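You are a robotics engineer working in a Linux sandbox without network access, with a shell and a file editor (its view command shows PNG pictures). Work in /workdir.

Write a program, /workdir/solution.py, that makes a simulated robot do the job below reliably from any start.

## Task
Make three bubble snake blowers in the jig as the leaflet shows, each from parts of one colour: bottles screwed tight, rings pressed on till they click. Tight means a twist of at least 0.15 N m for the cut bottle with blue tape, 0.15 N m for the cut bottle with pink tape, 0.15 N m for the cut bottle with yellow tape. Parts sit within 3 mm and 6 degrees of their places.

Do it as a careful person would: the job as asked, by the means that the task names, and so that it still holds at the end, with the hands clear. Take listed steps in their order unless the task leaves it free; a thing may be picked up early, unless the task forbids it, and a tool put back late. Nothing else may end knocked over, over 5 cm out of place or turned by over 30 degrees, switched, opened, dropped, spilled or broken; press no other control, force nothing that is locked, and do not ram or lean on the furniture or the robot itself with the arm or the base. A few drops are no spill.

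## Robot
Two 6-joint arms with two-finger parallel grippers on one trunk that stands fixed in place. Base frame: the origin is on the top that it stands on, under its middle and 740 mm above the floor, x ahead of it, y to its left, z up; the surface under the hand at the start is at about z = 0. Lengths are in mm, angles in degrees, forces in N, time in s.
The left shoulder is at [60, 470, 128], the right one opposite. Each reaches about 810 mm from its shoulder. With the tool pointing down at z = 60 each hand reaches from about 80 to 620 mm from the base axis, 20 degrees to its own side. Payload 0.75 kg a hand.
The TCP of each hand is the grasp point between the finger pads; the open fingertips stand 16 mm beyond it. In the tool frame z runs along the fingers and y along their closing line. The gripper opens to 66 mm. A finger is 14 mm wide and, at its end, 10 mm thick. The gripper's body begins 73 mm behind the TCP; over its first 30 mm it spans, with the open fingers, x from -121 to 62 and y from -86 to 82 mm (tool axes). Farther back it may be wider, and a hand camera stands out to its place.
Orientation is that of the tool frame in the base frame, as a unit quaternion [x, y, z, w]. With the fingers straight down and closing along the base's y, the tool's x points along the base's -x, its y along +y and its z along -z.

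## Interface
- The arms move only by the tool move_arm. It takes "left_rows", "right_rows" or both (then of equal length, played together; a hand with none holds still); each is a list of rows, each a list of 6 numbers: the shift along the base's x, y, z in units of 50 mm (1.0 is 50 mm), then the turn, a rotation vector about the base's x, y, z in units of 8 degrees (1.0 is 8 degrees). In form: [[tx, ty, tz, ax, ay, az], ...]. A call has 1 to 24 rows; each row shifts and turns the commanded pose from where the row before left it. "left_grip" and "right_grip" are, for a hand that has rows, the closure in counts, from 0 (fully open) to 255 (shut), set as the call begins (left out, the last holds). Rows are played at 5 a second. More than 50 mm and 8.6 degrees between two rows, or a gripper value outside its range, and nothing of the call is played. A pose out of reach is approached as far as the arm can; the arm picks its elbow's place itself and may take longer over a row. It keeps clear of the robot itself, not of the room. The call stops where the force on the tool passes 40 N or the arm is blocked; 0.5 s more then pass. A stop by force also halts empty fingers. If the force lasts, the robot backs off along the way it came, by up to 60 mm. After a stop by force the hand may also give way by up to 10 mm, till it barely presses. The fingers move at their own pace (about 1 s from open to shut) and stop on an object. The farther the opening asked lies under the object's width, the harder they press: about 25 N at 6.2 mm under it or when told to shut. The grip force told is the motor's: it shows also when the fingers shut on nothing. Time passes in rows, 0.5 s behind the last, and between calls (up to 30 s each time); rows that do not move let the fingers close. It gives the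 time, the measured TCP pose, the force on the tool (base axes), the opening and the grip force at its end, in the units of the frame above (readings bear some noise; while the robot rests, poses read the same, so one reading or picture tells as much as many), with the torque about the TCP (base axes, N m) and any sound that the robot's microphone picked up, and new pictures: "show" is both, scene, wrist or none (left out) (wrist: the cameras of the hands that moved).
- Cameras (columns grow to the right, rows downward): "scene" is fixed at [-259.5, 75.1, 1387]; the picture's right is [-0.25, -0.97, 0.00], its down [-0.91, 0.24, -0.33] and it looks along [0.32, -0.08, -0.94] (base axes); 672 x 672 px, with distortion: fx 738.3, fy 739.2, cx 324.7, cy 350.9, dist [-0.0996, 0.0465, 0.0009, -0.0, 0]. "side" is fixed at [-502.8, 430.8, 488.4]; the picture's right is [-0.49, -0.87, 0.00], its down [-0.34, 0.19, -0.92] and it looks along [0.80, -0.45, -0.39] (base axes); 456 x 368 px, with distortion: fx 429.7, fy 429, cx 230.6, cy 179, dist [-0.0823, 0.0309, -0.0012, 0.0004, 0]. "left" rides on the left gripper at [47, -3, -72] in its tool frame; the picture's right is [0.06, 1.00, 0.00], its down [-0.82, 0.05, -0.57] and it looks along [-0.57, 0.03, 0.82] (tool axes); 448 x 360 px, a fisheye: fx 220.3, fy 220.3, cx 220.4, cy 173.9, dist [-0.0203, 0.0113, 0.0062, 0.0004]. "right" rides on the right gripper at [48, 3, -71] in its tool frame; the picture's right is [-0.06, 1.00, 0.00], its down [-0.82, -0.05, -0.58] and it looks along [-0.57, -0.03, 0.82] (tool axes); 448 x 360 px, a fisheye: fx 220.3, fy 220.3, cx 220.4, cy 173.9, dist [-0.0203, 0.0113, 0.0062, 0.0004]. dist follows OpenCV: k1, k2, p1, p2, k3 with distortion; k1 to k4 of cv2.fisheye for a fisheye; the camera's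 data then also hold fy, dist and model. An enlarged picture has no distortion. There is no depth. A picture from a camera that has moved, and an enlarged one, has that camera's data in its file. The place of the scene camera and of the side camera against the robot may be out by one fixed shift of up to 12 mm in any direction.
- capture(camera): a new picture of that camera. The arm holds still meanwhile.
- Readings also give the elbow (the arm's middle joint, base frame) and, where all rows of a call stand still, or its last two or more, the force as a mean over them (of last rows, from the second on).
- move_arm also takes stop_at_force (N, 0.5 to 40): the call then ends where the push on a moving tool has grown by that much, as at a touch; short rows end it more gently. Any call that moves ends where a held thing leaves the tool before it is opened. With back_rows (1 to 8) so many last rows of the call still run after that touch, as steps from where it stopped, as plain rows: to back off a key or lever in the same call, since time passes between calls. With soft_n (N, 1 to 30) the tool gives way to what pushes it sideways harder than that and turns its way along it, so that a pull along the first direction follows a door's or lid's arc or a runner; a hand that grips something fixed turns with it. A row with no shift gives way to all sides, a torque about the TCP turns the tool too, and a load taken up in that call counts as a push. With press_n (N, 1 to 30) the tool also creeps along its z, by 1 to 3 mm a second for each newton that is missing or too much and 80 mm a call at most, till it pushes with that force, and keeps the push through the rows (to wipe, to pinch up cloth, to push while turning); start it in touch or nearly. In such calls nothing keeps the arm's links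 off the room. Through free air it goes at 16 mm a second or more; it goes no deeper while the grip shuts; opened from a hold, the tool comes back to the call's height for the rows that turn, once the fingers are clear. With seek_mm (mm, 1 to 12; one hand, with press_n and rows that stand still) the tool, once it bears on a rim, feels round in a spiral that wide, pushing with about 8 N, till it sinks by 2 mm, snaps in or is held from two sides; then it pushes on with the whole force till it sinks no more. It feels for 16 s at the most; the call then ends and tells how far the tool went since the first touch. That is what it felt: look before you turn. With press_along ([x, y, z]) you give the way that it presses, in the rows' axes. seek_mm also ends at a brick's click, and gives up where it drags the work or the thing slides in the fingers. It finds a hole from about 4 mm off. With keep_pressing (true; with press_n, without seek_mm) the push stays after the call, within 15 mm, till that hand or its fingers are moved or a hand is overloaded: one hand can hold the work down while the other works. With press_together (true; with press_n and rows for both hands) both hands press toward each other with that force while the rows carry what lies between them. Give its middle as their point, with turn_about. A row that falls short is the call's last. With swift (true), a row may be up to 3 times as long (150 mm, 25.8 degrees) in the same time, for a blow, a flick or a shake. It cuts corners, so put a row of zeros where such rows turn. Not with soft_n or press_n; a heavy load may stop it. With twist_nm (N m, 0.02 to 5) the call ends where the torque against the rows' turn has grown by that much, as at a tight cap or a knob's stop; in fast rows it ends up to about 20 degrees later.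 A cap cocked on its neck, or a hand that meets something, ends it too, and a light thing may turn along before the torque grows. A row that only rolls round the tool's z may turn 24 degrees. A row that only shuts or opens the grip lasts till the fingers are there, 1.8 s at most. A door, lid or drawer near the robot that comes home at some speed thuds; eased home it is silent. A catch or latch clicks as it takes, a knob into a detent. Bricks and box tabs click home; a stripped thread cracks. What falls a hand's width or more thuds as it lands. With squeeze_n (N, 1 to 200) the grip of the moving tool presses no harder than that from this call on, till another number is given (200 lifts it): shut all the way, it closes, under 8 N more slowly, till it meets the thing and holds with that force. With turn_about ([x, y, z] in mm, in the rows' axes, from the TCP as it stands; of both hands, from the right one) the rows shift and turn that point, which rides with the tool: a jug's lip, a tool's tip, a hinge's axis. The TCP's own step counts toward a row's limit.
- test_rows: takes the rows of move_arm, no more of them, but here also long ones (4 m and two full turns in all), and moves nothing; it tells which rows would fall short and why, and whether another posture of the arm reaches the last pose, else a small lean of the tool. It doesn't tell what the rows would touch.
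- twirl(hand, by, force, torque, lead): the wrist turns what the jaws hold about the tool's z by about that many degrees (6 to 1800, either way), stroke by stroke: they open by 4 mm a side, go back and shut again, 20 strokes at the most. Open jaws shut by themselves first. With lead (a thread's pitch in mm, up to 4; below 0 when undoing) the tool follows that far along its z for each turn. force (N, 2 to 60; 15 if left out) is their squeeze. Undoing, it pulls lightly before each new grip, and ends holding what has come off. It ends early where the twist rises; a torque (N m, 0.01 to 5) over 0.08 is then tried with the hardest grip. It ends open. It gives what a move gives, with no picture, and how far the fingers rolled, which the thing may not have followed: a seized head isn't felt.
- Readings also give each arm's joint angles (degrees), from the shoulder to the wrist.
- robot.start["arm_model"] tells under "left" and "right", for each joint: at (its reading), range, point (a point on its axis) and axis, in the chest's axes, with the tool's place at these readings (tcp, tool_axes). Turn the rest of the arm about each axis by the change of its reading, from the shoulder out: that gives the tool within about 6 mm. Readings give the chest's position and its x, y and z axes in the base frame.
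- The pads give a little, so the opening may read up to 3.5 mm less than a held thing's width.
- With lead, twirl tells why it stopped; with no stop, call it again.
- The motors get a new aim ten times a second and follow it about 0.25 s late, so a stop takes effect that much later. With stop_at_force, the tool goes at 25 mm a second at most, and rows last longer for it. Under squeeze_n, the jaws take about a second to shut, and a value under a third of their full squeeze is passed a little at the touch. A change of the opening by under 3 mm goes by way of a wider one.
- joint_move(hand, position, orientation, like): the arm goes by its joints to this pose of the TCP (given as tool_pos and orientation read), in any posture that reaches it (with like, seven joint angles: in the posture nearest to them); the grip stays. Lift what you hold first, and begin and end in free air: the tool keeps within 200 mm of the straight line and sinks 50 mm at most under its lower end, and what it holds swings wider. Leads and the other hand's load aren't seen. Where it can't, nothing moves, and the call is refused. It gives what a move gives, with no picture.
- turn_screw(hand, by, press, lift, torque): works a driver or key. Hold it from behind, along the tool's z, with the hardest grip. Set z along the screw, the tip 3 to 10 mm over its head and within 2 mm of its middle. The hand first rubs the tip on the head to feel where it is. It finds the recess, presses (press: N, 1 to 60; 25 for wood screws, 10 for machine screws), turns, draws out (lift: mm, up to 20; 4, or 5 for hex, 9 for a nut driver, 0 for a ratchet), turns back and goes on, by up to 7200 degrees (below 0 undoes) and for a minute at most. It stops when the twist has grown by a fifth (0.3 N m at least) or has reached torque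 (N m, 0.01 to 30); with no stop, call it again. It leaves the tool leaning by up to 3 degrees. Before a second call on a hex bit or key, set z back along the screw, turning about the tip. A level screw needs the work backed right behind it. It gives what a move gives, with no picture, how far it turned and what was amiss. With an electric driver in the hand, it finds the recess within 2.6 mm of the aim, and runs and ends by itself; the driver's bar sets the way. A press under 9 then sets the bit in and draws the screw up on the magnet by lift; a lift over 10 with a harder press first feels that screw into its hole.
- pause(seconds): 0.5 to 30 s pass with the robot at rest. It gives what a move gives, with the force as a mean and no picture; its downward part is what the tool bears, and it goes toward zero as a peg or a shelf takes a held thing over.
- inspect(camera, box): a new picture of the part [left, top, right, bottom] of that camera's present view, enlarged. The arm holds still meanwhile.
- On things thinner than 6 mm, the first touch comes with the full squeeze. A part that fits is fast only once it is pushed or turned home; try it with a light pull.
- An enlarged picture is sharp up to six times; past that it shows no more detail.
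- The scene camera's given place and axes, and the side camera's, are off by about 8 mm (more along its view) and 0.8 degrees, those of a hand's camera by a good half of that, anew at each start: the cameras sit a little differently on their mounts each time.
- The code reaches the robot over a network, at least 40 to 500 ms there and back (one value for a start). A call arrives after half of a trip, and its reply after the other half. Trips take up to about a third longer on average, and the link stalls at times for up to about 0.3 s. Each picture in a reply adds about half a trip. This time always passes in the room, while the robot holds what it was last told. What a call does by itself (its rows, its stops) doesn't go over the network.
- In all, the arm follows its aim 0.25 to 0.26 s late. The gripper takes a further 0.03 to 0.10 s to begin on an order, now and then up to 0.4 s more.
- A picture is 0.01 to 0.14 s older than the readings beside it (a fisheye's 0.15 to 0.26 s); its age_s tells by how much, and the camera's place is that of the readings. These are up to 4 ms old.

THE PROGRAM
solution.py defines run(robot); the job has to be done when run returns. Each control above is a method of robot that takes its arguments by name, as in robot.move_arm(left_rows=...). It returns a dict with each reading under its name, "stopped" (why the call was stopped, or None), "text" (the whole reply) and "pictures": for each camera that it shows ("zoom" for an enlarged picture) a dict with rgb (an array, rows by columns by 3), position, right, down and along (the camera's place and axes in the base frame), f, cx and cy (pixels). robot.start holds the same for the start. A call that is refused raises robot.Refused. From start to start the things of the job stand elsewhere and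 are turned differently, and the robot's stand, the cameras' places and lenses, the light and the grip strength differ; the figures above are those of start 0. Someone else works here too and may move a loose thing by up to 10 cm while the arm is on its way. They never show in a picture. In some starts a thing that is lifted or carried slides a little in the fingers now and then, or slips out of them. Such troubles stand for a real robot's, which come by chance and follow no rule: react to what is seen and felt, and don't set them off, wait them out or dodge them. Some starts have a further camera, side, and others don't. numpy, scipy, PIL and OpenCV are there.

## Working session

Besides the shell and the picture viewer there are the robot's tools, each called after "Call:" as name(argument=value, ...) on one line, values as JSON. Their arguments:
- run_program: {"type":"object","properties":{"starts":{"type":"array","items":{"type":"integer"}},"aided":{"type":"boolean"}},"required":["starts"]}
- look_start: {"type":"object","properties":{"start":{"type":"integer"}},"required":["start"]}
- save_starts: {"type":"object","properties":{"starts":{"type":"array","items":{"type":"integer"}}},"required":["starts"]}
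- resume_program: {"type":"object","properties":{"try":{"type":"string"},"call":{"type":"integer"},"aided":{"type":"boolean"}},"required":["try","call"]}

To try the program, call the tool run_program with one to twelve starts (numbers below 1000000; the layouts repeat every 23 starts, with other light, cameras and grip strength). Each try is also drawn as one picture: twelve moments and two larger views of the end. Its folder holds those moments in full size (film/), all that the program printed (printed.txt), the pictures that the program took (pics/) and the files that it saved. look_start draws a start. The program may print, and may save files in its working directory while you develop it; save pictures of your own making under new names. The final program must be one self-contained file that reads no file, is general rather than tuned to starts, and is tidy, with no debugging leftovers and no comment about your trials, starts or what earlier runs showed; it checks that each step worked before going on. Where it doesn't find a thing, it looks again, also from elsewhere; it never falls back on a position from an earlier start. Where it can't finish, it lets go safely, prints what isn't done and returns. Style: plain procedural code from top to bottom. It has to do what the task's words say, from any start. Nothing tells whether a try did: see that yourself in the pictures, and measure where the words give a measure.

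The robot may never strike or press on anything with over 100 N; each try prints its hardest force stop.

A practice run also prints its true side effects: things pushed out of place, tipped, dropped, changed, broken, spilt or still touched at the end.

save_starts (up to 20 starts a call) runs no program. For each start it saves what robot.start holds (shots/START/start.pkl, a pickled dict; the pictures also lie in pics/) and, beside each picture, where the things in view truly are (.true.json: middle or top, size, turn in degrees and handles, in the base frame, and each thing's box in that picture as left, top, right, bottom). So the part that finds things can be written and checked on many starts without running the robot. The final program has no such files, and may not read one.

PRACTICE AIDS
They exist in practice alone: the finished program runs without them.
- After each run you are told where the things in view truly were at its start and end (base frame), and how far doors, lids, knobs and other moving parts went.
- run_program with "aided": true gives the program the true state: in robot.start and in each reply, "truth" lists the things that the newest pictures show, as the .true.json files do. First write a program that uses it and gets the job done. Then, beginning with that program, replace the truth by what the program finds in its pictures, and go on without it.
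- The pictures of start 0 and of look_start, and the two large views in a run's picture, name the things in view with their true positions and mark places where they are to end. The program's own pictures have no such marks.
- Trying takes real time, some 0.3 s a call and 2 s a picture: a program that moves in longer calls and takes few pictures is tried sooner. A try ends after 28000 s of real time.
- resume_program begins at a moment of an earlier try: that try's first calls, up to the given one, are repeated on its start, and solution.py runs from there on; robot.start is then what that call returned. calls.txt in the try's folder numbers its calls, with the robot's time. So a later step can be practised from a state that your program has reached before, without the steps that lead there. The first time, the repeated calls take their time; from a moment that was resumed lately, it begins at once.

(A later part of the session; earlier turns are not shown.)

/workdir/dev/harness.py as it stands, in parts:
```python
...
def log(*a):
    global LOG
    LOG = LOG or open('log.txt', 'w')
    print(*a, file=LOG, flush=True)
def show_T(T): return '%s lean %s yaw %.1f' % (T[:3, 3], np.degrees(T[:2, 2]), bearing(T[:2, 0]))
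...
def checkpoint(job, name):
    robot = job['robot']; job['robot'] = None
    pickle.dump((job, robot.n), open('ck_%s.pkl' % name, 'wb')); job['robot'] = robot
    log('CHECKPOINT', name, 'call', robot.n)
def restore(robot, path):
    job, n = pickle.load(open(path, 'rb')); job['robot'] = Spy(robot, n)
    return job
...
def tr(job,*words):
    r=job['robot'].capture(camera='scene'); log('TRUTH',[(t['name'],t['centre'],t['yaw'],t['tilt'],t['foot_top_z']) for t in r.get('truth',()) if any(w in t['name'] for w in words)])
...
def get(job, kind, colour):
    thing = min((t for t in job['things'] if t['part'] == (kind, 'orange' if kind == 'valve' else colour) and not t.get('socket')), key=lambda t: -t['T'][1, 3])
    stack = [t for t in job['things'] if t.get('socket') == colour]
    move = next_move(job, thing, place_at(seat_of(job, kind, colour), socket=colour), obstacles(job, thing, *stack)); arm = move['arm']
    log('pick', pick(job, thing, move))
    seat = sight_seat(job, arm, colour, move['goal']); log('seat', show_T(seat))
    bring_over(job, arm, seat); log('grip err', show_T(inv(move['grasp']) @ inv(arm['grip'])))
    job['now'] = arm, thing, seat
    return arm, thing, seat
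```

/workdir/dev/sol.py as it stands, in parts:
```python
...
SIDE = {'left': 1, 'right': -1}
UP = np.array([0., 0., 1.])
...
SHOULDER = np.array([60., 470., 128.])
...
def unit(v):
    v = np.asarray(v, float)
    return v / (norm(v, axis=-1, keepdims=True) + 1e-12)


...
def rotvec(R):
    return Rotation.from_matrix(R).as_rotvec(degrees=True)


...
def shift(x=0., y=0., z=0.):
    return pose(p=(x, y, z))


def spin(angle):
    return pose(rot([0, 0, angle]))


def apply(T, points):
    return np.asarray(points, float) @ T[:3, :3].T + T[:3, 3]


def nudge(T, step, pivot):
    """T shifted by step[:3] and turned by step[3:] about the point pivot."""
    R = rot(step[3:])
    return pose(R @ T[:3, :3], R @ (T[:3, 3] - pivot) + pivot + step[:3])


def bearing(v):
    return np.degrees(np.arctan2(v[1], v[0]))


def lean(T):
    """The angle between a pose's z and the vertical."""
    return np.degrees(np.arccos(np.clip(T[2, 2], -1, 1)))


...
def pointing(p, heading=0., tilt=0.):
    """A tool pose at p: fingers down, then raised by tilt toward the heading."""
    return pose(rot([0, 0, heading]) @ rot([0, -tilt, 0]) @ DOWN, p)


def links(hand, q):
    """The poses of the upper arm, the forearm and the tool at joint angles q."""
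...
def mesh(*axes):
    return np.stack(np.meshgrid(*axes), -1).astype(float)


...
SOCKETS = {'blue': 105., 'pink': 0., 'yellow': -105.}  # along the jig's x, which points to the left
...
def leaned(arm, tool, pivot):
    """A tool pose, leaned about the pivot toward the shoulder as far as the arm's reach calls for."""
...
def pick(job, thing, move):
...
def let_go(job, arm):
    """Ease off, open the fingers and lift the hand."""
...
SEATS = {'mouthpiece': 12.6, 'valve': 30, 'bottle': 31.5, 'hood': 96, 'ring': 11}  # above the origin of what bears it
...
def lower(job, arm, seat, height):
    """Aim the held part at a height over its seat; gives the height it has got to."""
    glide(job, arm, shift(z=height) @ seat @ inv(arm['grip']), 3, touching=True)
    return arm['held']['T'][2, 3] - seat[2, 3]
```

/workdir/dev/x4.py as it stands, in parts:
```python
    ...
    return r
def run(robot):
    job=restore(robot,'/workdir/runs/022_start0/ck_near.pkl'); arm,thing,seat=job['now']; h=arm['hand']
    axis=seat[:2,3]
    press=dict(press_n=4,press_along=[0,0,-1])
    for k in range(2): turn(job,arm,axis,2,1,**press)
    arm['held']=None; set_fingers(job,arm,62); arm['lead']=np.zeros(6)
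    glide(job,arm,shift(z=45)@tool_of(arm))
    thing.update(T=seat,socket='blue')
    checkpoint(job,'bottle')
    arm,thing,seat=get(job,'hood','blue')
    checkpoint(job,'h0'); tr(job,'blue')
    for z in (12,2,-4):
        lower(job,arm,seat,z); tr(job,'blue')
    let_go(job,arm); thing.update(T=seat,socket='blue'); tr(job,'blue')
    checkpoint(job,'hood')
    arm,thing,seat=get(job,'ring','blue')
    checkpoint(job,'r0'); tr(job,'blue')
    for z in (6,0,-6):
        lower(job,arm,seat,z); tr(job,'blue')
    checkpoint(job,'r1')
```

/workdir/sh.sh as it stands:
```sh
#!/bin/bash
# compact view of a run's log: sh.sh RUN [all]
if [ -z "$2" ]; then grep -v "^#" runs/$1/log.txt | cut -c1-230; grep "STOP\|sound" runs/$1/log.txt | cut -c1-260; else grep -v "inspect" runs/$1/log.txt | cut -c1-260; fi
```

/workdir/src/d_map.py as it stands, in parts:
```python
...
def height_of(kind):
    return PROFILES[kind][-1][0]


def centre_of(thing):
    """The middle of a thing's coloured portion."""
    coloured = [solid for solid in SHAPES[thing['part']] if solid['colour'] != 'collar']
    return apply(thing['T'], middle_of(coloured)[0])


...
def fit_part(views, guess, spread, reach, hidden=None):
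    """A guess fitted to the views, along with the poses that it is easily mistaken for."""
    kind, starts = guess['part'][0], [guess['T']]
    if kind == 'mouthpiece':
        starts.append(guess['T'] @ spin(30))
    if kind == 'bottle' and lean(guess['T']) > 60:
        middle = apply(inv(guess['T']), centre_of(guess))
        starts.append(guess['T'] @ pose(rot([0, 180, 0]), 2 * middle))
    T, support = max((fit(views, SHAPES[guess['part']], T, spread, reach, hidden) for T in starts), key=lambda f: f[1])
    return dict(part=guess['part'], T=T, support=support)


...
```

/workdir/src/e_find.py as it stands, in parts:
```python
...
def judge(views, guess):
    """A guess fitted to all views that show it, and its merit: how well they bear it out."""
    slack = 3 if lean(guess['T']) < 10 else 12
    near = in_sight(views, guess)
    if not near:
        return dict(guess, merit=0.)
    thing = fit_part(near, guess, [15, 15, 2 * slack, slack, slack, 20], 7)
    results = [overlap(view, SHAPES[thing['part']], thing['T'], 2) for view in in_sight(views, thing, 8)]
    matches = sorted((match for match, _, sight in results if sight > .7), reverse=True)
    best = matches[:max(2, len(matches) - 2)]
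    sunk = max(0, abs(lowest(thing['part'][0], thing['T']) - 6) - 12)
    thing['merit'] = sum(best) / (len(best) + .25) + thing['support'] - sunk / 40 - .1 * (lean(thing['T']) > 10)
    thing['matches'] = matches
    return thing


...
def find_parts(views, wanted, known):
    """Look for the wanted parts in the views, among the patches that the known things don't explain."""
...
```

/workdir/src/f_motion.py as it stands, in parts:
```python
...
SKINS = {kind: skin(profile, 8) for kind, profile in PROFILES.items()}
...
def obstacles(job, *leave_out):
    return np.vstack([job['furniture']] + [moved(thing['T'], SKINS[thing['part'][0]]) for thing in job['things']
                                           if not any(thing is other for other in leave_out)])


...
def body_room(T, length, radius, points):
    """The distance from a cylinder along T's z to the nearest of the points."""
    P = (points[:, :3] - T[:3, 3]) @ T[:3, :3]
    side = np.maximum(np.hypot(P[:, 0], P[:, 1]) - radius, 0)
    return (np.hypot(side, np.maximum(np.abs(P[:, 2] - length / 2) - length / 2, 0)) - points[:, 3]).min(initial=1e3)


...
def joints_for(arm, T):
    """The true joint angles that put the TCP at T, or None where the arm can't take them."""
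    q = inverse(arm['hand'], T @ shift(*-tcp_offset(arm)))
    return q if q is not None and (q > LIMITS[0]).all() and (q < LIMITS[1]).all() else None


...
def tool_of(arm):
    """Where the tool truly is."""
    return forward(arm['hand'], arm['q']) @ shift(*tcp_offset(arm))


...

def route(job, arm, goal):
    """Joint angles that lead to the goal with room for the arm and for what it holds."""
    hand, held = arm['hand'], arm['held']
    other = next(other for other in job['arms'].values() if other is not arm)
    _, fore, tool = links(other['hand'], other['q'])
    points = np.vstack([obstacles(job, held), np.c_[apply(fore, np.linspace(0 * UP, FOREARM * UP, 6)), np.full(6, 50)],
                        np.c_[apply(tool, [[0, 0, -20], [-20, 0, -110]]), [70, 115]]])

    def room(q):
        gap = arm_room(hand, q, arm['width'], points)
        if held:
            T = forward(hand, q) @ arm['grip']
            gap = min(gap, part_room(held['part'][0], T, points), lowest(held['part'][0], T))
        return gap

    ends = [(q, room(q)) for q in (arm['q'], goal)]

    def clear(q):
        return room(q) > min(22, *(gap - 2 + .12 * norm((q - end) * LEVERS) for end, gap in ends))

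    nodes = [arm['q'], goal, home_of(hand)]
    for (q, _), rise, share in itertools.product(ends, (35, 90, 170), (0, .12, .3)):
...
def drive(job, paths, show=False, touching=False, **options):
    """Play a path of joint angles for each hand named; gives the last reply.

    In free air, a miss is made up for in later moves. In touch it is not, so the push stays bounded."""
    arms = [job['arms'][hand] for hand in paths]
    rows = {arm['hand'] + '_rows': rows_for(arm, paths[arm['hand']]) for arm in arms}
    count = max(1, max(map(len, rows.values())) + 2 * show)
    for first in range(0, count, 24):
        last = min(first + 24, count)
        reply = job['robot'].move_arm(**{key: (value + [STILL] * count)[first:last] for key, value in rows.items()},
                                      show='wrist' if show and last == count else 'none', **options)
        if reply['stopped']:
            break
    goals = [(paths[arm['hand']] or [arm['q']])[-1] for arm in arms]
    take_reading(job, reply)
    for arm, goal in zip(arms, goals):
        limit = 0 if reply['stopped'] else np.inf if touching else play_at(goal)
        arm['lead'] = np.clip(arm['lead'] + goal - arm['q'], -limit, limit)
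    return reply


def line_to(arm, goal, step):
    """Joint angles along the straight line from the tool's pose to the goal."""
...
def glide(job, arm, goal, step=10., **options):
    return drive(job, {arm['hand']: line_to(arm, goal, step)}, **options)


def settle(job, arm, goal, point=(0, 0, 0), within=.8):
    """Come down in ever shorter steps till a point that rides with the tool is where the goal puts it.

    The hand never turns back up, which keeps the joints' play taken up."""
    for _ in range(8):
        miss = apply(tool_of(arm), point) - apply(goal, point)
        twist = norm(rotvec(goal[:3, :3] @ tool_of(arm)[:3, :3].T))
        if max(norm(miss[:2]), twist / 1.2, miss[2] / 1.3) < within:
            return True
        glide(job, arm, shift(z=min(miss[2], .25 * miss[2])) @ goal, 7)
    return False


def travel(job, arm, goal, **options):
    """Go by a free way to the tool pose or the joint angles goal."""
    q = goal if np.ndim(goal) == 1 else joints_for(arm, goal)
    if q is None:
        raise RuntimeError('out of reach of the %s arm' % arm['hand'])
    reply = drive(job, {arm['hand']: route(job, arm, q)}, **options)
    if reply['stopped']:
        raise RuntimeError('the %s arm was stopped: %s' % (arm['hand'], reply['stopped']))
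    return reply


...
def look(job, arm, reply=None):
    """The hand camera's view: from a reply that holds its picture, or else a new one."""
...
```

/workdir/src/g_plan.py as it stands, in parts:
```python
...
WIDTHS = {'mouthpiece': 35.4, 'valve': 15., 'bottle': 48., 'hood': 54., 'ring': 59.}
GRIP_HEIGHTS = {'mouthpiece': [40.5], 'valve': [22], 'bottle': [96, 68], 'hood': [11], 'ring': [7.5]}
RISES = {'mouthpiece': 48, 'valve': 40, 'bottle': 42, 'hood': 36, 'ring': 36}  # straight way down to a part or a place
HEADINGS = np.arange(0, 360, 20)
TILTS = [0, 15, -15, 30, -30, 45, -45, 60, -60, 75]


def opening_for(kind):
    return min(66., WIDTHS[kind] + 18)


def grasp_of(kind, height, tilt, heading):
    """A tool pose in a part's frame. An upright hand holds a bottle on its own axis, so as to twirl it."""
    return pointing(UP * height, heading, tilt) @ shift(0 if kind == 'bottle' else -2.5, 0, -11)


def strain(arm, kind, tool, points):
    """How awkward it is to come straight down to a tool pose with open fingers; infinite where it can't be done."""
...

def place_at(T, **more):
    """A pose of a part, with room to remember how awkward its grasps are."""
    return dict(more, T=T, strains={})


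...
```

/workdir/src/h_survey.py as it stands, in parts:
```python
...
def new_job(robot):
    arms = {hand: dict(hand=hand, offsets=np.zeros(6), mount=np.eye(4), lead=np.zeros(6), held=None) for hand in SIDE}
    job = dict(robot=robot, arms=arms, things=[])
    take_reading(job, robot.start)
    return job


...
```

```bash
cd /workdir && ./sh.sh 023_start0 all | cut -c1-330 | sed 's/cut bottle with //g'
```

```text
#142 252s turn  left_rows=2 press_n=4 press_along=[0, 0, -1]  | [303.1   0.3 153.8] F[-1.3  1.5  7.3] Tq[0.14, 0.25, 0.01] w46.6 g15  
   left 283 twist 0.02 at [ -2.1  -6.3 154.2] w 46.6   [([305.0, 5.0, 35.0], -92.0, 1), ([305.0, 4.0, 103.0], 17.0, 1)]
#144 253s turn  left_rows=2 press_n=4 press_along=[0, 0, -1]  | [304.1   3.1 153.4] F[-5.5  6.2  3.2] Tq[-0.45, -0.05, 0.29] w46.6 g15  
   left 282 twist 0.29 at [ -1.2  -3.5 153.7] w 46.6   [([305.0, 5.0, 35.0], -94.0, 0), ([305.0, 5.0, 103.0], 16.0, 0)]
#146 254s set_fingers  left_rows=1 squeeze_n=200 left_grip=15  | [305.8   4.3 149.6] F[ 0.7 -1.8  3. ] Tq[0.04, 0.15, -0.01] w62.7 g0  
#147 256s glide  left_rows=5  | [306.4   4.7 182.9] F[-7.3 13.1 -5.5] Tq[-0.17, -0.07, 0.01] w62.7 g0  
CHECKPOINT bottle call 147
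    move ('hood', 'blue') at [ 496.5 -379.9   -0. ] lean [-0.2 -0.5] yaw 12.0 cost 2.7 right tilt 15 socket blue -> [308.    6.5 141.5] lean [0.6 0.2] yaw 49.9
#148 262s travel<make_way<pick  left_rows=23  | [273.  479.9 258.9] F[4.3 0.4 4.8] Tq[0.06, 0.15, 0.01] w62.7 g0  
#149 263s set_fingers<pick<get  right_rows=1 squeeze_n=200 right_grip=0  | [ 269.4 -481.2  251.4] F[-0.6 -0.2  0.3] Tq[0.0, -0.01, -0.02] w66.0 g0  
#150 265s travel<pick<get  right_rows=10  | [ 491.7 -385.6   52. ] F[-7.2 -2.2  0.9] Tq[-0.06, 0.14, 0.01] w66.0 g0  
    fit001 blue sup 0.01 match 0.20 moved [-2.3 -0.6  0.5] [ 0.   0.  -0.1] -> [ 494.2 -380.5    0.5] lean [ 0. -0.] yaw 11.9
pick False
```

```bash
cd /workdir && python3 - <<'E'
import re
def sub(path,a,b):
    s=open(path).read(); assert s.count(a)==1,(path,a,s.count(a)); open(path,'w').write(s.replace(a,b))
sub('src/e_find.py',"    thing['matches'] = matches\n","")
sub('src/g_plan.py','''    """A tool pose in a part's frame. An upright hand holds a bottle on its own axis, so as to twirl it."""
    return pointing(UP * height, heading, tilt) @ shift(0 if kind == 'bottle' else -2.5, 0, -11)''','''    """A tool pose in a part's frame, with the middle of the pads on the part's axis."""
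    return pointing(UP * height, heading, tilt) @ shift(*-PADS)''')
sub('src/g_plan.py','def grasp_of(kind, height, tilt, heading):','def grasp_of(height, tilt, heading):')
s=open('src/g_plan.py').read().replace('grasp_of(kind, ','grasp_of(').replace("HEADINGS = np.arange(0, 360, 20)","PADS = np.array([3.2, 0, 11])  # in the tool frame\nHEADINGS = np.arange(0, 360, 20)"); open('src/g_plan.py','w').write(s)
sub('src/f_motion.py','''    The hand never turns back up, which keeps the joints' play taken up."""
    for _ in range(8):
        miss = apply(tool_of(arm), point) - apply(goal, point)
        twist = norm(rotvec(goal[:3, :3] @ tool_of(arm)[:3, :3].T))
        if max(norm(miss[:2]), twist / 1.2, miss[2] / 1.3) < within:
            return True
        glide(job, arm, shift(z=min(miss[2], .25 * miss[2])) @ goal, 7)
    return False''','''    The hand turns back up only where it is far too low, which keeps the joints' play taken up."""
    for _ in range(9):
        miss = apply(tool_of(arm), point) - apply(goal, point)
        twist = norm(rotvec(goal[:3, :3] @ tool_of(arm)[:3, :3].T))
        if miss[2] < -2 - 2 * within:
            glide(job, arm, shift(z=10) @ goal, 7)
        elif max(norm(miss[:2]), twist / 1.2, miss[2] / 1.3) < within:
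            return True
        else:
            glide(job, arm, shift(z=min(miss[2], .25 * miss[2])) @ goal, 7)
    return False''')
s=open('src/h_survey.py').read()
s+='''def look_round(job, arm, point):
    """One hand's views of the surroundings of a point, from up to three sides."""
    views, ahead = [], bearing(point - SHOULDER * [1, SIDE[arm['hand']], 1])
    for heading in ahead + np.array([-70, 0, 70]):
        tool = shift(*point[:2]) @ spin(heading) @ pointing([-90, 0, 195])
        try:
            views.append(look(job, arm, travel(job, arm, leaned(arm, tool, tool[:3, 3]), show=True)))
        except RuntimeError:
            continue
    return views


'''
open('src/h_survey.py','w').write(s)
s=open('dev/harness.py').read()
s=s.replace('''    log('pick', pick(job, thing, move))
''','''    if not pick(job, thing, move):
        job['things'] = [t for t in job['things'] if t is not thing]
        found = find_parts(look_round(job, arm, thing['T'][:3, 3]), [thing['part']], job['things']); log('found', [(show_T(t['T']), t['merit']) for t in found])
        job['things'] += found
        return get(job, kind, colour)
''')
open('dev/harness.py','w').write(s)
s=open('dev/x4.py').read()
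i=s.index('def run(robot):')
s=s[:i]+'''def run(robot):
    job=restore(robot,'/workdir/runs/023_start0/ck_bottle.pkl')
    arm,thing,seat=get(job,'hood','blue')
    checkpoint(job,'h0'); tr(job,'blue')
    for z in (12,2,-4):
        lower(job,arm,seat,z); tr(job,'blue')
    let_go(job,arm); thing.update(T=seat,socket='blue'); tr(job,'blue')
    checkpoint(job,'hood')
    arm,thing,seat=get(job,'ring','blue')
    checkpoint(job,'r0'); tr(job,'blue')
    for z in (6,0,-6):
        lower(job,arm,seat,z); tr(job,'blue')
    checkpoint(job,'r1')
'''
open('dev/x4.py','w').write(s)
E
python3 build.py dev/harness.py dev/x4.py
```

```text
(no output)
```

Call:
resume_program(try="runs/023_start0", call=147, aided=true)

```text
start 0: the program ran to its end; ended at 341 s after 63 calls; force stops 0; side effects: sb ring blue is still touched; picture: runs/024_start0/film.png
truly, at the start (base frame, mm): blue mouthpiece middle [224.0, 190.0, 22.0], turned -105.0 degrees; one-way valve middle [369.0, -151.0, 13.0], turned 167.0 degrees; blue terry hood middle [492.0, -384.0, 11.0], turned -91.0 degrees; pink mouthpiece middle [267.0, 257.0, 22.0], turned -156.0 degrees; one-way valve middle [148.0, -60.0, 13.0], turned 31.0 degrees; pink terry hood middle [233.0, -104.0, 11.0], turned -154.0 degrees; yellow mouthpiece middle [92.0, 251.0, 22.0], turned -29.0 degrees; one-way valve middle [264.0, 114.0, 13.0], turned -115.0 degrees; yellow terry hood middle [269.0, -562.0, 11.0], turned 32.0 degrees; cut bottle with blue tape middle [488.0, 256.0, 58.0], turned 62.0 degrees; blue clamp ring middle [217.0, -196.0, 7.0], turned -90.0 degrees; cut bottle with pink tape middle [397.0, 62.0, 58.0], turned 50.0 degrees; pink clamp ring middle [184.0, -377.0, 7.0],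 turned 130.0 degrees; cut bottle with yellow tape middle [398.0, 143.0, 72.0], turned -126.0 degrees; yellow clamp ring middle [420.0, -247.0, 7.0], turned 65.0 degrees; peg board middle [384.0, 220.0, 17.0], turned -98.0 degrees
truly, at the end (base frame, mm): blue mouthpiece middle [305.0, 5.0, 35.0], turned -92.0 degrees; one-way valve middle [369.0, -151.0, 13.0], turned 167.0 degrees; blue terry hood middle [305.0, 8.0, 152.0], turned -58.0 degrees; pink mouthpiece middle [267.0, 257.0, 22.0], turned -156.0 degrees; one-way valve middle [148.0, -60.0, 13.0], turned 31.0 degrees; pink terry hood middle [233.0, -104.0, 11.0], turned -154.0 degrees; yellow mouthpiece middle [92.0, 251.0, 22.0], turned -29.0 degrees; one-way valve middle [306.0, 6.0, 56.0], turned -132.0 degrees; yellow terry hood middle [269.0, -562.0, 11.0], turned 32.0 degrees; cut bottle with blue tape middle [305.0, 6.0, 103.0], turned 18.0 degrees; blue clamp ring middle [306.0, 7.0, 159.0], turned -62.0 degrees; cut bottle with pink tape middle [397.0, 62.0, 58.0], turned 50.0 degrees; pink clamp ring middle [184.0, -377.0, 7.0], turned 130.0 degrees; cut bottle with yellow tape middle [398.0, 143.0, 72.0], turned -126.0 degrees; yellow clamp ring middle [420.0, -247.0, 7.0], turned 65.0 degrees; peg board middle [384.0, 220.0, 17.0], turned -98.0 degrees
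```

```bash
cd /workdir && ./sh.sh 024_start0 all | cut -c1-330 | sed 's/cut bottle with //g' | grep -v "glide<settle"
```

```text
    move ('hood', 'blue') at [ 496.5 -379.9   -0. ] lean [-0.2 -0.5] yaw 12.0 cost 2.7 right tilt 15 socket blue -> [308.    6.5 141.5] lean [0.6 0.2] yaw 49.9
#148 262s travel<make_way<pick  left_rows=23  | [272.8 480.5 258.6] F[ 5. -1.  4.] Tq[0.08, 0.16, 0.03] w62.3 g0  
#149 262s set_fingers<pick<get  right_rows=1 squeeze_n=200 right_grip=0  | [ 269.4 -481.2  251.4] F[-0.5 -0.7  0. ] Tq[-0.02, 0.0, 0.03] w66.0 g0  
#150 265s travel<pick<get  right_rows=10  | [ 492.8 -386.1   52.1] F[-7.5 -1.   0.6] Tq[-0.06, 0.13, 0.01] w66.0 g0  
    fit001 blue sup 0.01 match 0.21 moved [-2.6 -1.2  0.4] [ 0.  0. -0.] -> [ 493.9 -381.1    0.3] lean [ 0. -0.] yaw 12.0
#152 270s travel<look_round<get  right_rows=18 show=wrist  | [ 450.9 -307.6  187.8] F[ 2.1  1.  -4.3] Tq[0.03, -0.08, 0.04] w66.0 g0  
#153 274s travel<look_round<get  right_rows=16 show=wrist  | [ 409.3 -401.   201.4] F[8.6 2.6 2.8] Tq[-0.03, -0.04, -0.02] w66.0 g0  
#154 277s travel<look_round<get  right_rows=14 show=wrist  | [ 479.1 -473.2  192.8] F[-9.7  0.2 -3.7] Tq[0.09, -0.22, -0.01] w66.0 g0  
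found [('[ 444.  -332.3    1. ] lean [-0.8  1. ] yaw -0.1', np.float64(1.647316518436147))]
    move ('hood', 'blue') at [ 444.  -332.3    1. ] lean [-0.8  1. ] yaw -0.1 cost 2.8 right tilt 15 socket blue -> [308.    6.5 141.5] lean [0.6 0.2] yaw 29.9
#155 279s set_fingers<pick<get  right_rows=1 squeeze_n=200 right_grip=0  | [ 479.3 -473.2  193. ] F[-7.9 -0.2 -3.2] Tq[0.06, -0.19, 0.01] w66.0 g0  
#156 282s travel<pick<get  right_rows=10  | [ 441.7 -338.9   56.7] F[ 8.1  2.3 -0.9] Tq[-0.02, 0.15, -0.04] w66.0 g0  
    fit002 blue sup 0.36 match 0.97 moved [-0.5  1.7 -1.3] [-0.4  1.   0.5] -> [ 443.5 -330.6   -0.3] lean [1.  0.4] yaw 0.4
    settle True miss [-1.5 -0.8 -1.5] [ 0.   0.5 -0.4]
    settle True miss [-0.4 -0.3 -2.5] [-0.1  0.4  0. ]
#163 289s set_fingers<pick<get  right_rows=1 squeeze_n=12 right_grip=255  | [ 442.5 -335.3   17.1] F[-2.7 -0.9  1.6] Tq[-0.08, 0.17, 0.07] w54.0 g12  
#164 290s glide<pick<get  right_rows=5  | [ 443.1 -335.    52.9] F[ 1.6  0.6 -4.3] Tq[0.11, -0.12, 0.01] w54.0 g12  
#165 295s travel<sight_seat<get  right_rows=22  | [339.8  31.3 208.2] F[ -8.5 -13.8  -5.9] Tq[0.19, 0.01, 0.0] w54.0 g12  
    fit003 blue sup 0.43 match 0.32 moved [-1.2  3.  -1. ] [-0.1  0.  -0.2] -> [305.7   9.2  44.5] lean [0.  0.1] yaw -10.2
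seat [305.8   9.4 140.5] lean [0.  0.1] yaw 29.9
#167 297s glide<bring_over<get  right_rows=4  | [312.3   5.3 183.2] F[ 6.2 15.   3.9] Tq[-0.11, 0.11, -0.02] w53.8 g12  
    fit004 blue sup 0.43 match 0.97 moved [ 0.5 -0.5  2.2] [-0.5  0.1  0.1] -> [308.6  10.4 169. ] lean [0.4 1.5] yaw 30.0
    settle True miss [-0.3  0.7  0.4] [ 0.1 -0.2 -0.1]
grip err [ 0.8 -0.1  5. ] lean [-0.4  0.4] yaw 0.3
CHECKPOINT h0 call 171
#172 300s tr capture camera=scene   
TRUTH [('blue mouthpiece', [305.0, 5.0, 35.0], -93.0, 0, [13.0, 57.0]), ('blue terry hood', [304.0, 7.0, 177.0], -59.0, 2, [165.0, 189.0]), ('blue tape', [305.0, 5.0, 103.0], 17.0, 0, [45.0, 161.0]), ('blue clamp ring', [217.0, -196.0, 7.0], -9
#173 302s glide<lower  right_rows=5  | [307.8   2.9 162. ] F[3.  4.1 2.7] Tq[-0.2, 0.07, 0.04] w53.7 g12  
    lower to 12.0 got 7.3 off [-1.7 -1.1]
#174 302s tr capture camera=scene   
TRUTH [('blue mouthpiece', [305.0, 5.0, 35.0], -93.0, 0, [13.0, 57.0]), ('blue terry hood', [303.0, 5.0, 159.0], -59.0, 1, [147.0, 171.0]), ('blue tape', [305.0, 5.0, 103.0], 17.0, 0, [45.0, 161.0]), ('blue clamp ring', [217.0, -196.0, 7.0], -9
#175 303s glide<lower  right_rows=2  | [308.    3.1 155.3] F[2.  4.5 6.1] Tq[-0.26, 0.09, -0.02] w53.7 g12  
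    lower to 2.0 got 0.6 off [-1.5 -0.9]
#176 303s tr capture camera=scene   
TRUTH [('blue mouthpiece', [305.0, 5.0, 35.0], -93.0, 0, [13.0, 57.0]), ('blue terry hood', [303.0, 5.0, 152.0], -59.0, 1, [140.0, 164.0]), ('blue tape', [305.0, 5.0, 103.0], 17.0, 0, [45.0, 161.0]), ('blue clamp ring', [217.0, -196.0, 7.0], -9
#177 304s glide<lower  right_rows=2  | [309.    3.5 154.4] F[ 2.4  5.6 10.7] Tq[-0.26, 0.14, -0.03] w53.7 g12  
    lower to -4.0 got -0.2 off [-0.4 -0.3]
#178 304s tr capture camera=scene   
TRUTH [('blue mouthpiece', [305.0, 5.0, 35.0], -92.0, 1, [13.0, 57.0]), ('blue terry hood', [305.0, 6.0, 152.0], -58.0, 1, [140.0, 163.0]), ('blue tape', [305.0, 6.0, 103.0], 17.0, 1, [44.0, 161.0]), ('blue clamp ring', [217.0, -196.0, 7.0], -9
#179 305s let_go  right_rows=1  | [309.    3.4 154.6] F[ 2.6  5.8 10.2] Tq[-0.12, 0.06, 0.04] w53.7 g12  
#180 306s set_fingers<let_go  right_rows=1 squeeze_n=200 right_grip=0  | [308.7   2.9 153.7] F[-0.2  1.4  2.3] Tq[0.16, -0.09, 0.05] w66.2 g0  
#181 308s glide<let_go  right_rows=5  | [308.2   4.  192.9] F[-1.4 -1.9 -4.8] Tq[0.14, -0.1, 0.0] w66.2 g0  
#182 308s tr capture camera=scene   
TRUTH [('blue mouthpiece', [305.0, 5.0, 35.0], -92.0, 0, [13.0, 57.0]), ('blue terry hood', [304.0, 5.0, 152.0], -58.0, 0, [140.0, 163.0]), ('blue tape', [305.0, 5.0, 103.0], 17.0, 0, [45.0, 161.0]), ('blue clamp ring', [217.0, -196.0, 7.0], -9
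CHECKPOINT hood call 182
    move ('ring', 'blue') at [ 219.6 -193.4   -0.4] lean [ 1.  -0.3] yaw 0.0 cost 3.7 right tilt 14 socket blue -> [305.8   9.4 151.5] lean [0.  0.1] yaw 29.9
#183 310s set_fingers<pick<get  right_rows=1 squeeze_n=200 right_grip=0  | [308.4   4.1 193.7] F[-2.2 -1.5 -4.4] Tq[0.12, -0.14, -0.02] w66.2 g0  
#184 314s travel<pick<get  right_rows=16  | [ 219.  -200.4   59.2] F[2.4 4.3 0.4] Tq[-0.13, 0.08, -0.05] w66.2 g0  
    fit005 glossy blue sup 0.40 match 0.79 moved [ 0.2 -0.4 -1.2] [-0.4  0.2  3. ] -> [ 219.8 -193.7   -1.6] lean [0.2 0.4] yaw 3.0
    settle True miss [ 0.8 -1.3  1.4] [ 0.   0.3 -0.4]
    settle True miss [ 0.  -1.  -0.1] [-0.1 -0.2  0.1]
#191 320s set_fingers<pick<get  right_rows=1 squeeze_n=20 right_grip=255  | [ 222.8 -199.4   15.9] F[0.  1.3 3.9] Tq[-0.29, 0.04, -0.02] w58.9 g20  
#192 322s glide<pick<get  right_rows=5  | [ 222.  -199.7   48.5] F[-0.1  1.  -6.1] Tq[0.11, -0.09, 0.03] w58.9 g20  
#193 328s travel<sight_seat<get  right_rows=24  | [311.4  20.8 223.9] F[ -5.8 -12.2  -5.1] Tq[0.17, -0.04, 0.0] w58.9 g20  
#194 329s travel<sight_seat<get  right_rows=3  | [322.   43.3 206.3] F[ -8.3 -13.5  -4.8] Tq[0.03, -0.08, 0.0] w58.9 g20  
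    fit006 blue sup 0.62 match 0.97 moved [-0.6  0.3 -1. ] [ 0.  -0.1 -0. ] -> [305.2   9.6 139.5] lean [-0.1 -0. ] yaw 29.9
seat [305.1   9.6 150.5] lean [-0.1 -0. ] yaw 29.9
#196 331s glide<bring_over<get  right_rows=4  | [310.8   4.9 190.2] F[ 7.6 13.7  4.2] Tq[-0.12, 0.12, -0.04] w58.9 g20  
    fit007 glossy blue sup 0.32 match 0.72 moved [ 0.8 -0.2  0.9] [-0.9  0.7  0.1] -> [307.8  11.2 176.4] lean [1.2 1.5] yaw 29.8
    settle True miss [ 0.1 -0.4 -1. ] [-0.4 -0.1 -0.2]
grip err [ 1.2 -0.1  1.3] lean [-1.4 -0.3] yaw -0.3
CHECKPOINT r0 call 203
#204 337s tr capture camera=scene   
TRUTH [('blue mouthpiece', [305.0, 5.0, 35.0], -92.0, 0, [13.0, 57.0]), ('blue terry hood', [304.0, 5.0, 152.0], -58.0, 0, [140.0, 163.0]), ('blue tape', [305.0, 5.0, 103.0], 17.0, 0, [45.0, 161.0]), ('blue clamp ring', [305.0, 5.0, 172.0], -63
#205 338s glide<lower  right_rows=4  | [306.6   3.  171. ] F[ 6.6 10.3  2.4] Tq[-0.21, -0.01, 0.0] w58.9 g20  
    lower to 6.0 got 6.8 off [-1.1  0.1]
#206 338s tr capture camera=scene   
TRUTH [('blue mouthpiece', [305.0, 5.0, 35.0], -92.0, 0, [13.0, 57.0]), ('blue terry hood', [304.0, 6.0, 152.0], -58.0, 0, [140.0, 163.0]), ('blue tape', [305.0, 5.0, 103.0], 17.0, 0, [45.0, 161.0]), ('blue clamp ring', [304.0, 6.0, 164.0], -62
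#207 340s glide<lower  right_rows=3  | [308.    2.5 165.3] F[1.7 3.4 7.1] Tq[-0.22, 0.1, 0.05] w58.9 g20  {'heard': 'snap'}
    lower to 0.0 got 1.1 off [ 0.3 -0.4]
#208 340s tr capture camera=scene   
TRUTH [('blue mouthpiece', [305.0, 5.0, 35.0], -92.0, 0, [13.0, 57.0]), ('blue terry hood', [305.0, 6.0, 152.0], -58.0, 0, [140.0, 163.0]), ('blue tape', [305.0, 5.0, 103.0], 17.0, 0, [45.0, 161.0]), ('blue clamp ring', [305.0, 5.0, 158.0], -63
#209 341s glide<lower  right_rows=3  | [308.7   4.  165.1] F[ 3.3  6.3 14.3] Tq[-0.24, 0.09, 0.02] w58.9 g20  
    lower to -6.0 got 1.0 off [1.2 1.3]
#210 341s tr capture camera=scene   
TRUTH [('blue mouthpiece', [305.0, 5.0, 35.0], -92.0, 1, [13.0, 58.0]), ('blue terry hood', [305.0, 8.0, 152.0], -58.0, 1, [140.0, 164.0]), ('blue tape', [305.0, 6.0, 103.0], 18.0, 1, [45.0, 161.0]), ('blue clamp ring', [306.0, 7.0, 159.0], -62
CHECKPOINT r1 call 210
```

```bash
cd /workdir
python3 - <<'E'
def sub(path,a,b):
    s=open(path).read(); assert s.count(a)==1,(path,a,s.count(a)); open(path,'w').write(s.replace(a,b))
f='src/f_motion.py'
sub(f,'''def route(job, arm, goal):
    """Joint angles that lead to the goal with room for the arm and for what it holds."""
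    hand, held = arm['hand'], arm['held']
    other = next(other for other in job['arms'].values() if other is not arm)
    _, fore, tool = links(other['hand'], other['q'])
''','''def other_arm(job, arm):
    return next(other for other in job['arms'].values() if other is not arm)


def room_gauge(job, arm):
    """A function that gives, for joint angles, the room round an arm and round what it holds."""
    hand, held, other = arm['hand'], arm['held'], other_arm(job, arm)
    _, fore, tool = links(other['hand'], other['q'])
''')
sub(f,'''        return gap

    ends = ''','''        return gap
    return room


def route(job, arm, goal):
    """Joint angles that lead to the goal with room for the arm and for what it holds."""
    hand, held, room = arm['hand'], arm['held'], room_gauge(job, arm)
    ends = ''')
sub(f,'''        if reply['stopped']:
            break
    goals''','''        job['heard'] += str(reply.get('heard') or '')
        if reply['stopped']:
            break
    goals''')
sub(f,'''        arm['lead'] = np.clip(arm['lead'] + goal - arm['q'], -limit, limit)
    return reply''','''        arm['lead'] = np.clip(arm['lead'] + goal - arm['q'], -limit, limit)
    if reply['stopped'] and 'torque' not in reply['stopped']:
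        job['upset'] = True
        raise RuntimeError(reply['stopped'])
    return reply''')
sub(f,'''    reply = drive(job, {arm['hand']: route(job, arm, q)}, **options)
    if reply['stopped']:
        raise RuntimeError('the %s arm was stopped: %s' % (arm['hand'], reply['stopped']))
    return reply
''','''    return drive(job, {arm['hand']: route(job, arm, q)}, **options)


def vantage(job, arm, tool, pivot):
    """A tool pose to look from: leaned about the pivot as far as the reach calls for, and raised till it has room."""
    room, axis = room_gauge(job, arm), unit(np.cross(UP, SHOULDER * [1, SIDE[arm['hand']], 1] - pivot))
    for rise, angle in itertools.product(range(0, 140, 15), range(0, 50, 4)):
        q = joints_for(arm, nudge(tool, np.r_[rise * UP, angle * axis], pivot))
        if q is not None and q[2] > 35 and room(q) > 12:
            return q
    raise RuntimeError('no place for the %s hand to look from' % arm['hand'])
''')
g='src/g_plan.py'
s=open(g).read()
s=s[:s.index('def place_at')]+'''def place_at(T, points, socket=None):
    """A pose of a part among obstacles, with room to remember how awkward its grasps are."""
    return dict(T=T, points=points, socket=socket, strains={})


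def strains_at(place, arm, kind, height, tilt):
    key = arm['hand'], height, tilt
    if key not in place['strains']:
        barred = place['socket'] and kind == 'bottle' and (tilt, height) != (0, GRIP_HEIGHTS[kind][0])
        place['strains'][key] = np.array([np.inf if barred else strain(arm, kind, place['T'] @ grasp_of(height, tilt, heading), place['points'])
                                          for heading in HEADINGS])
    return place['strains'][key]


def best_move(job, kind, start, goal):
    """The best way for one hand to take a part from one place to another."""
    best = NO_MOVE
    turns = HEADINGS - HEADINGS[:, None]
    for tilt, height, arm in itertools.product(TILTS, GRIP_HEIGHTS[kind], job['arms'].values()):
        if (tilt / 30) ** 2 + 2 > best['cost']:
            break
        picks = strains_at(start, arm, kind, height, tilt)
        if np.isinf(picks).all():
            continue
        costs = picks[:, None] + strains_at(goal, arm, kind, height, tilt) + (height != GRIP_HEIGHTS[kind][0])
        if kind == 'mouthpiece' and goal['socket']:
            costs[turns % 60 != 0] = np.inf
        i, j = np.unravel_index(costs.argmin(), costs.shape)
        if costs[i, j] < best['cost']:
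            best = dict(cost=costs[i, j], arm=arm, grasp=grasp_of(height, tilt, HEADINGS[i]),
                        goal=goal['T'] @ spin(turns[i, j]), socket=goal['socket'])
    return best


def cheapest(moves):
    return min(moves, key=lambda move: move['cost'], default=NO_MOVE)


def resting_places(kind, points):
    """Free places on the table, some that suit each hand and some that suit both."""
    spots = mesh(np.arange(120, 481, 15), np.arange(-420, 421, 15)).reshape(-1, 2)
    tree = cKDTree(points[points[:, 2] < 200, :2])
    room = tree.query(spots)[0] - WIDTHS[kind] / 2
    left, right = (norm(spots - SHOULDER[:2] * [1, s], axis=1) for s in SIDE.values())
    places = []
    for reach, count in ((np.maximum(left, right), 3), (np.abs(left - 350), 2), (np.abs(right - 350), 2)):
        score = np.where(room > 18, reach - 2 * np.minimum(room, 70), np.inf)
        for _ in range(count):
            if np.isfinite(score.min()):
                spot = spots[score.argmin()]
                places.append(place_at(shift(*spot), points))
                score[norm(spots - spot, axis=1) < 70] = np.inf
    return places


def pinned(thing, points):
    """Whether something lies on an upright thing."""
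    kind = thing['part'][0]
    above = thing['T'] @ shift(z=height_of(kind) + 2)
    return lean(thing['T']) < 10 and body_room(above, RISES[kind], WIDTHS[kind] / 2 - 4, points) < 1


def seat_for(job, thing, colour):
    """The place in the blower of a colour that a thing is to take."""
    stack = [other for other in job['things'] if other['socket'] == colour]
    return place_at(seat_of(job, thing['part'][0], colour), obstacles(job, thing, *stack), colour)


def direct_move(job, thing, colour):
    """The move that takes an upright thing straight to the blower of a colour."""
    points = obstacles(job, thing)
    if lean(thing['T']) > 25 or pinned(thing, points):
        return NO_MOVE
    return dict(best_move(job, thing['part'][0], place_at(thing['T'], points), seat_for(job, thing, colour)), thing=thing)


def resting_move(job, thing, colour=None):
    """The move that stands a thing on the table: out of the way, or on its way to the blower of a colour."""
    kind, points = thing['part'][0], obstacles(job, thing)
    start, seat, best = place_at(thing['T'], points), colour and seat_for(job, thing, colour), NO_MOVE
    for place in [] if pinned(thing, points) else resting_places(kind, obstacles(job)):
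        move = dict(best_move(job, kind, start, place), thing=thing)
        if seat and move['cost'] + 4 < best['cost']:
            move['cost'] += 2 + best_move(job, kind, place, seat)['cost']
            best = cheapest([best, move])
        elif not seat:
            best = cheapest([best, move])
    return best


def gap_to(thing, point):
    """The distance, seen from above, from a point to a thing."""
    return norm(apply(thing['T'], SKINS[thing['part'][0]][:, :3])[:, :2] - point[:2], axis=1).min()


def plan(job, steps):
    """The next move toward one of the steps: to a blower, to a better place, or clearing the way."""
    loose = [thing for thing in job['things'] if not thing['socket']]
    sockets = {colour: seat_of(job, kind, colour)[:3, 3] for kind, colour in steps}
    pairs = [(thing, colour) for kind, colour in steps for thing in loose if thing['part'] == part_for(kind, colour)]
    free = [(thing, colour) for thing, colour in pairs
            if all(gap_to(other, sockets[colour]) > 32 for other in loose if other is not thing)]
    best = cheapest(direct_move(job, *pair) for pair in free)
    for pair in free:
        if best['cost'] > 10 and (best is NO_MOVE or best.get('socket') or np.isinf(best['cost'])):
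            best = cheapest([best, resting_move(job, *pair)])
    spots = [spot for thing, colour in pairs for spot in (centre_of(thing), sockets[colour])]
    gaps = [min((gap_to(other, spot) for spot in spots if norm(spot - centre_of(other)) > 1), default=np.inf) for other in loose]
    for i in np.argsort(gaps):
        if np.isinf(best['cost']) and gaps[i] < 90:
            best = resting_move(job, loose[i])
    if np.isinf(best['cost']):
        raise RuntimeError('no way to take a %s to its place' % steps[0][0])
    return best


'''
s=s.replace("TILTS = [0,","NO_MOVE = dict(cost=np.inf)\nTILTS = [0,")
s=s.replace('''def opening_for(kind):''','''def part_for(kind, colour):
    return kind, 'orange' if kind == 'valve' else colour


def placed(job, kind, colour):
    """The part of a kind that sits in the blower of a colour, or None."""
    return next((thing for thing in job['things'] if thing['socket'] == colour and thing['part'][0] == kind), None)


def seat_of(job, kind, colour):
    bearer = placed(job, BEARERS.get(kind), colour)
    return (bearer['T'] if bearer else job['jig'] @ shift(SOCKETS[colour])) @ shift(z=SEATS[kind])


def opening_for(kind):''')
s=s.replace("PADS = np","BEARERS = {'valve': 'mouthpiece', 'bottle': 'mouthpiece', 'hood': 'bottle', 'ring': 'hood'}\nSEATS = {'mouthpiece': 12.6, 'valve': 30, 'bottle': 31.7, 'hood': 96, 'ring': 11}  # above the origin of the bearer\nPADS = np")
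open(g,'w').write(s)
sub('src/d_map.py',"return dict(part=guess['part'], T=T, support=support)","return dict(part=guess['part'], T=T, support=support, socket=None)")
h='src/h_survey.py'
sub(h,"job = dict(robot=robot, arms=arms, things=[])","job = dict(robot=robot, arms=arms, things=[], heard='', upset=False)")
sub(h,"travel(job, arm, leaned(arm, tool, tool[:3, 3]), show=True)","travel(job, arm, vantage(job, arm, tool, tool[:3, 3]), show=True)")
E
sed -n 1,60p src/h_survey.py; cat dev/t1.py dev/t2.py
```

```text
# ---------------------------------------------------------------- surveying the table

# x, y and heading of the left hand's views; the right hand's mirror them
STATIONS = [(330, 540, 80), (420, 380, -5), (400, 170, -30), (170, 170, 0), (280, 90, -90), (330, 330, -90), (260, 400, -160)]


def new_job(robot):
    arms = {hand: dict(hand=hand, offsets=np.zeros(6), mount=np.eye(4), lead=np.zeros(6), held=None) for hand in SIDE}
    job = dict(robot=robot, arms=arms, things=[], heard='', upset=False)
    take_reading(job, robot.start)
    return job


def tour(job, stations, height):
    """Both hands' views from high over the table. The hands take turns in the middle."""
    views = []
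    for pair in list(zip(stations, stations[2:] + stations[:2])) + [None]:
        paths = {}
        for i, (hand, arm) in enumerate(job['arms'].items()):
            goal = home_of(hand)
            if pair:
                x, y, heading = pair[i]
                goal = inverse(hand, pointing([x, y * SIDE[hand], height], heading * SIDE[hand]))
            paths[hand] = list(between(arm['q'], goal, 45))
        reply = drive(job, paths, show=bool(pair))
        if pair:
            views += [look(job, arm, reply) for arm in job['arms'].values()]
    return views


def survey(job):
    """Calibrate the arms and find the jig, the peg board, the leaflet and the parts."""
    arms = job['arms']
    views = tour(job, STATIONS, 235)
    for hand, arm in arms.items():
        own = [view for view in views if view['hand'] == hand]
        arm['lens'] = dict(own[0], cache={})
        find_fingers(arm, own)
        for view in own:
            mask_fingers(arm, view)
    calibrate(arms, views)
    take_reading(job, arms['left']['reply'])
    (job['jig'], _), (job['peg board'], _) = find_boards(views)
    job['leaflet'] = find_leaflet(views)
    job['furniture'] = furniture_skin(job)
    job['things'] = find_parts(views, PARTS, [])
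    return views


def look_round(job, arm, point):
    """One hand's views of the surroundings of a point, from up to three sides."""
    views, ahead = [], bearing(point - SHOULDER * [1, SIDE[arm['hand']], 1])
    for heading in ahead + np.array([-70, 0, 70]):
        tool = shift(*point[:2]) @ spin(heading) @ pointing([-90, 0, 195])
        try:
            views.append(look(job, arm, travel(job, arm, vantage(job, arm, tool, tool[:3, 3]), show=True)))
        except RuntimeError:
            continue
    return views

import sys,pickle,json,time; sys.path.insert(0,'/workdir/dev')
from sol import *
np.set_printoptions(precision=1,suppress=True,linewidth=200)
def truth(s):
    out=[]
    for t in json.load(open(f'/workdir/shots/{s%23}/pics/000_scene.true.json'))['things']:
        k=[k for k in PROFILES if k in t['name']]; c=[c for c in SOCKETS if c in t['name']]
        out.append(dict(t,part=(k[0] if k else 'peg',c[0] if c else 'orange')))
    return out
def prep(s,run='009'):
    log=pickle.load(open(f'/workdir/runs/{run}_start{s}/log.pkl','rb'))
    arms={h:dict(hand=h,offsets=np.zeros(6),mount=np.eye(4)) for h in SIDE}; views=[]
    for h,a in arms.items():
        vs=[hand_view(a,r,r['pictures'][h]) for r in log]; find_fingers(a,vs)
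        for v in vs: mask_fingers(a,v)
        views+=vs
    n=calibrate(arms,views)
    return log,arms,views,n
if __name__=='__main__':
  for s in map(int,sys.argv[1:]):
    t0=time.time(); log,arms,views,n=prep(s); t1=time.time()-t0; th=truth(s); E=[]
    for v in views:
        for g in sightings(v):
            p=at_height(v,project(v,centre_of(g)),height_of(g['part'][0])/2)
            e=min((p[:2]-t['centre'][:2] for t in th if t['part']==g['part']),key=norm); E.append(e)
    E=np.array(E); d=norm(E,axis=1)
    print(s,'%.0fs'%t1,n,'bad',(d>15).sum(),'mean',E[d<15].mean(0),'err',np.percentile(d[d<15],[50,90,100]),*[a['offsets'] for a in arms.values()],flush=True)
    for v in views: v['cache']={}
    pickle.dump((log,arms,views),open(f'/workdir/tmp/prep{s}.pkl','wb'))
from t1 import *
def report(s,found,lim=1.15):
    th=truth(s); out=[]; used=[]
    mid=lambda g: apply(g['T'],[0,0,height_of(g['part'][0])/2])
    for t in th:
        if t['part'][0]=='peg': continue
        c=[g for g in found if g['part']==t['part']]
        g=min(c,key=lambda g:norm(mid(g)-t['centre'])) if c else None
        if g is None or norm(mid(g)-t['centre'])>18: out.append(f"MISS {t['part']} {t['centre']} tilt {t['tilt']}"); continue
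        used.append(id(g))
        if abs(t['tilt']-lean(g['T']))>5 or g['merit']<lim: out.append(f"{t['part']} err {mid(g)-t['centre']} tilt {t['tilt']}/{lean(g['T']):.0f} merit {g['merit']:.2f} sup {g['support']:.2f} {np.round(g['matches'],2).tolist()}")
    out+=[f"FALSE {g['part']} {mid(g)} tilt {lean(g['T']):.0f} merit {g['merit']:.2f} sup {g['support']:.2f} {np.round(g['matches'],2).tolist()}" for g in found if id(g) not in used]
    return out
if __name__=='__main__':
  for s in map(int,sys.argv[1:]):
    log,arms,views=pickle.load(open(f'/workdir/tmp/prep{s}.pkl','rb'))
    J,B,L=pickle.load(open(f'/workdir/tmp/furn{s}.pkl','rb'))
    t0=time.time(); found=find_parts(views,PARTS,[])
    print(s,'%.0fs'%(time.time()-t0),*report(s,found,1.05),sep='\n    ',flush=True)
    pickle.dump(found,open(f'/workdir/tmp/found{s}.pkl','wb'))
```

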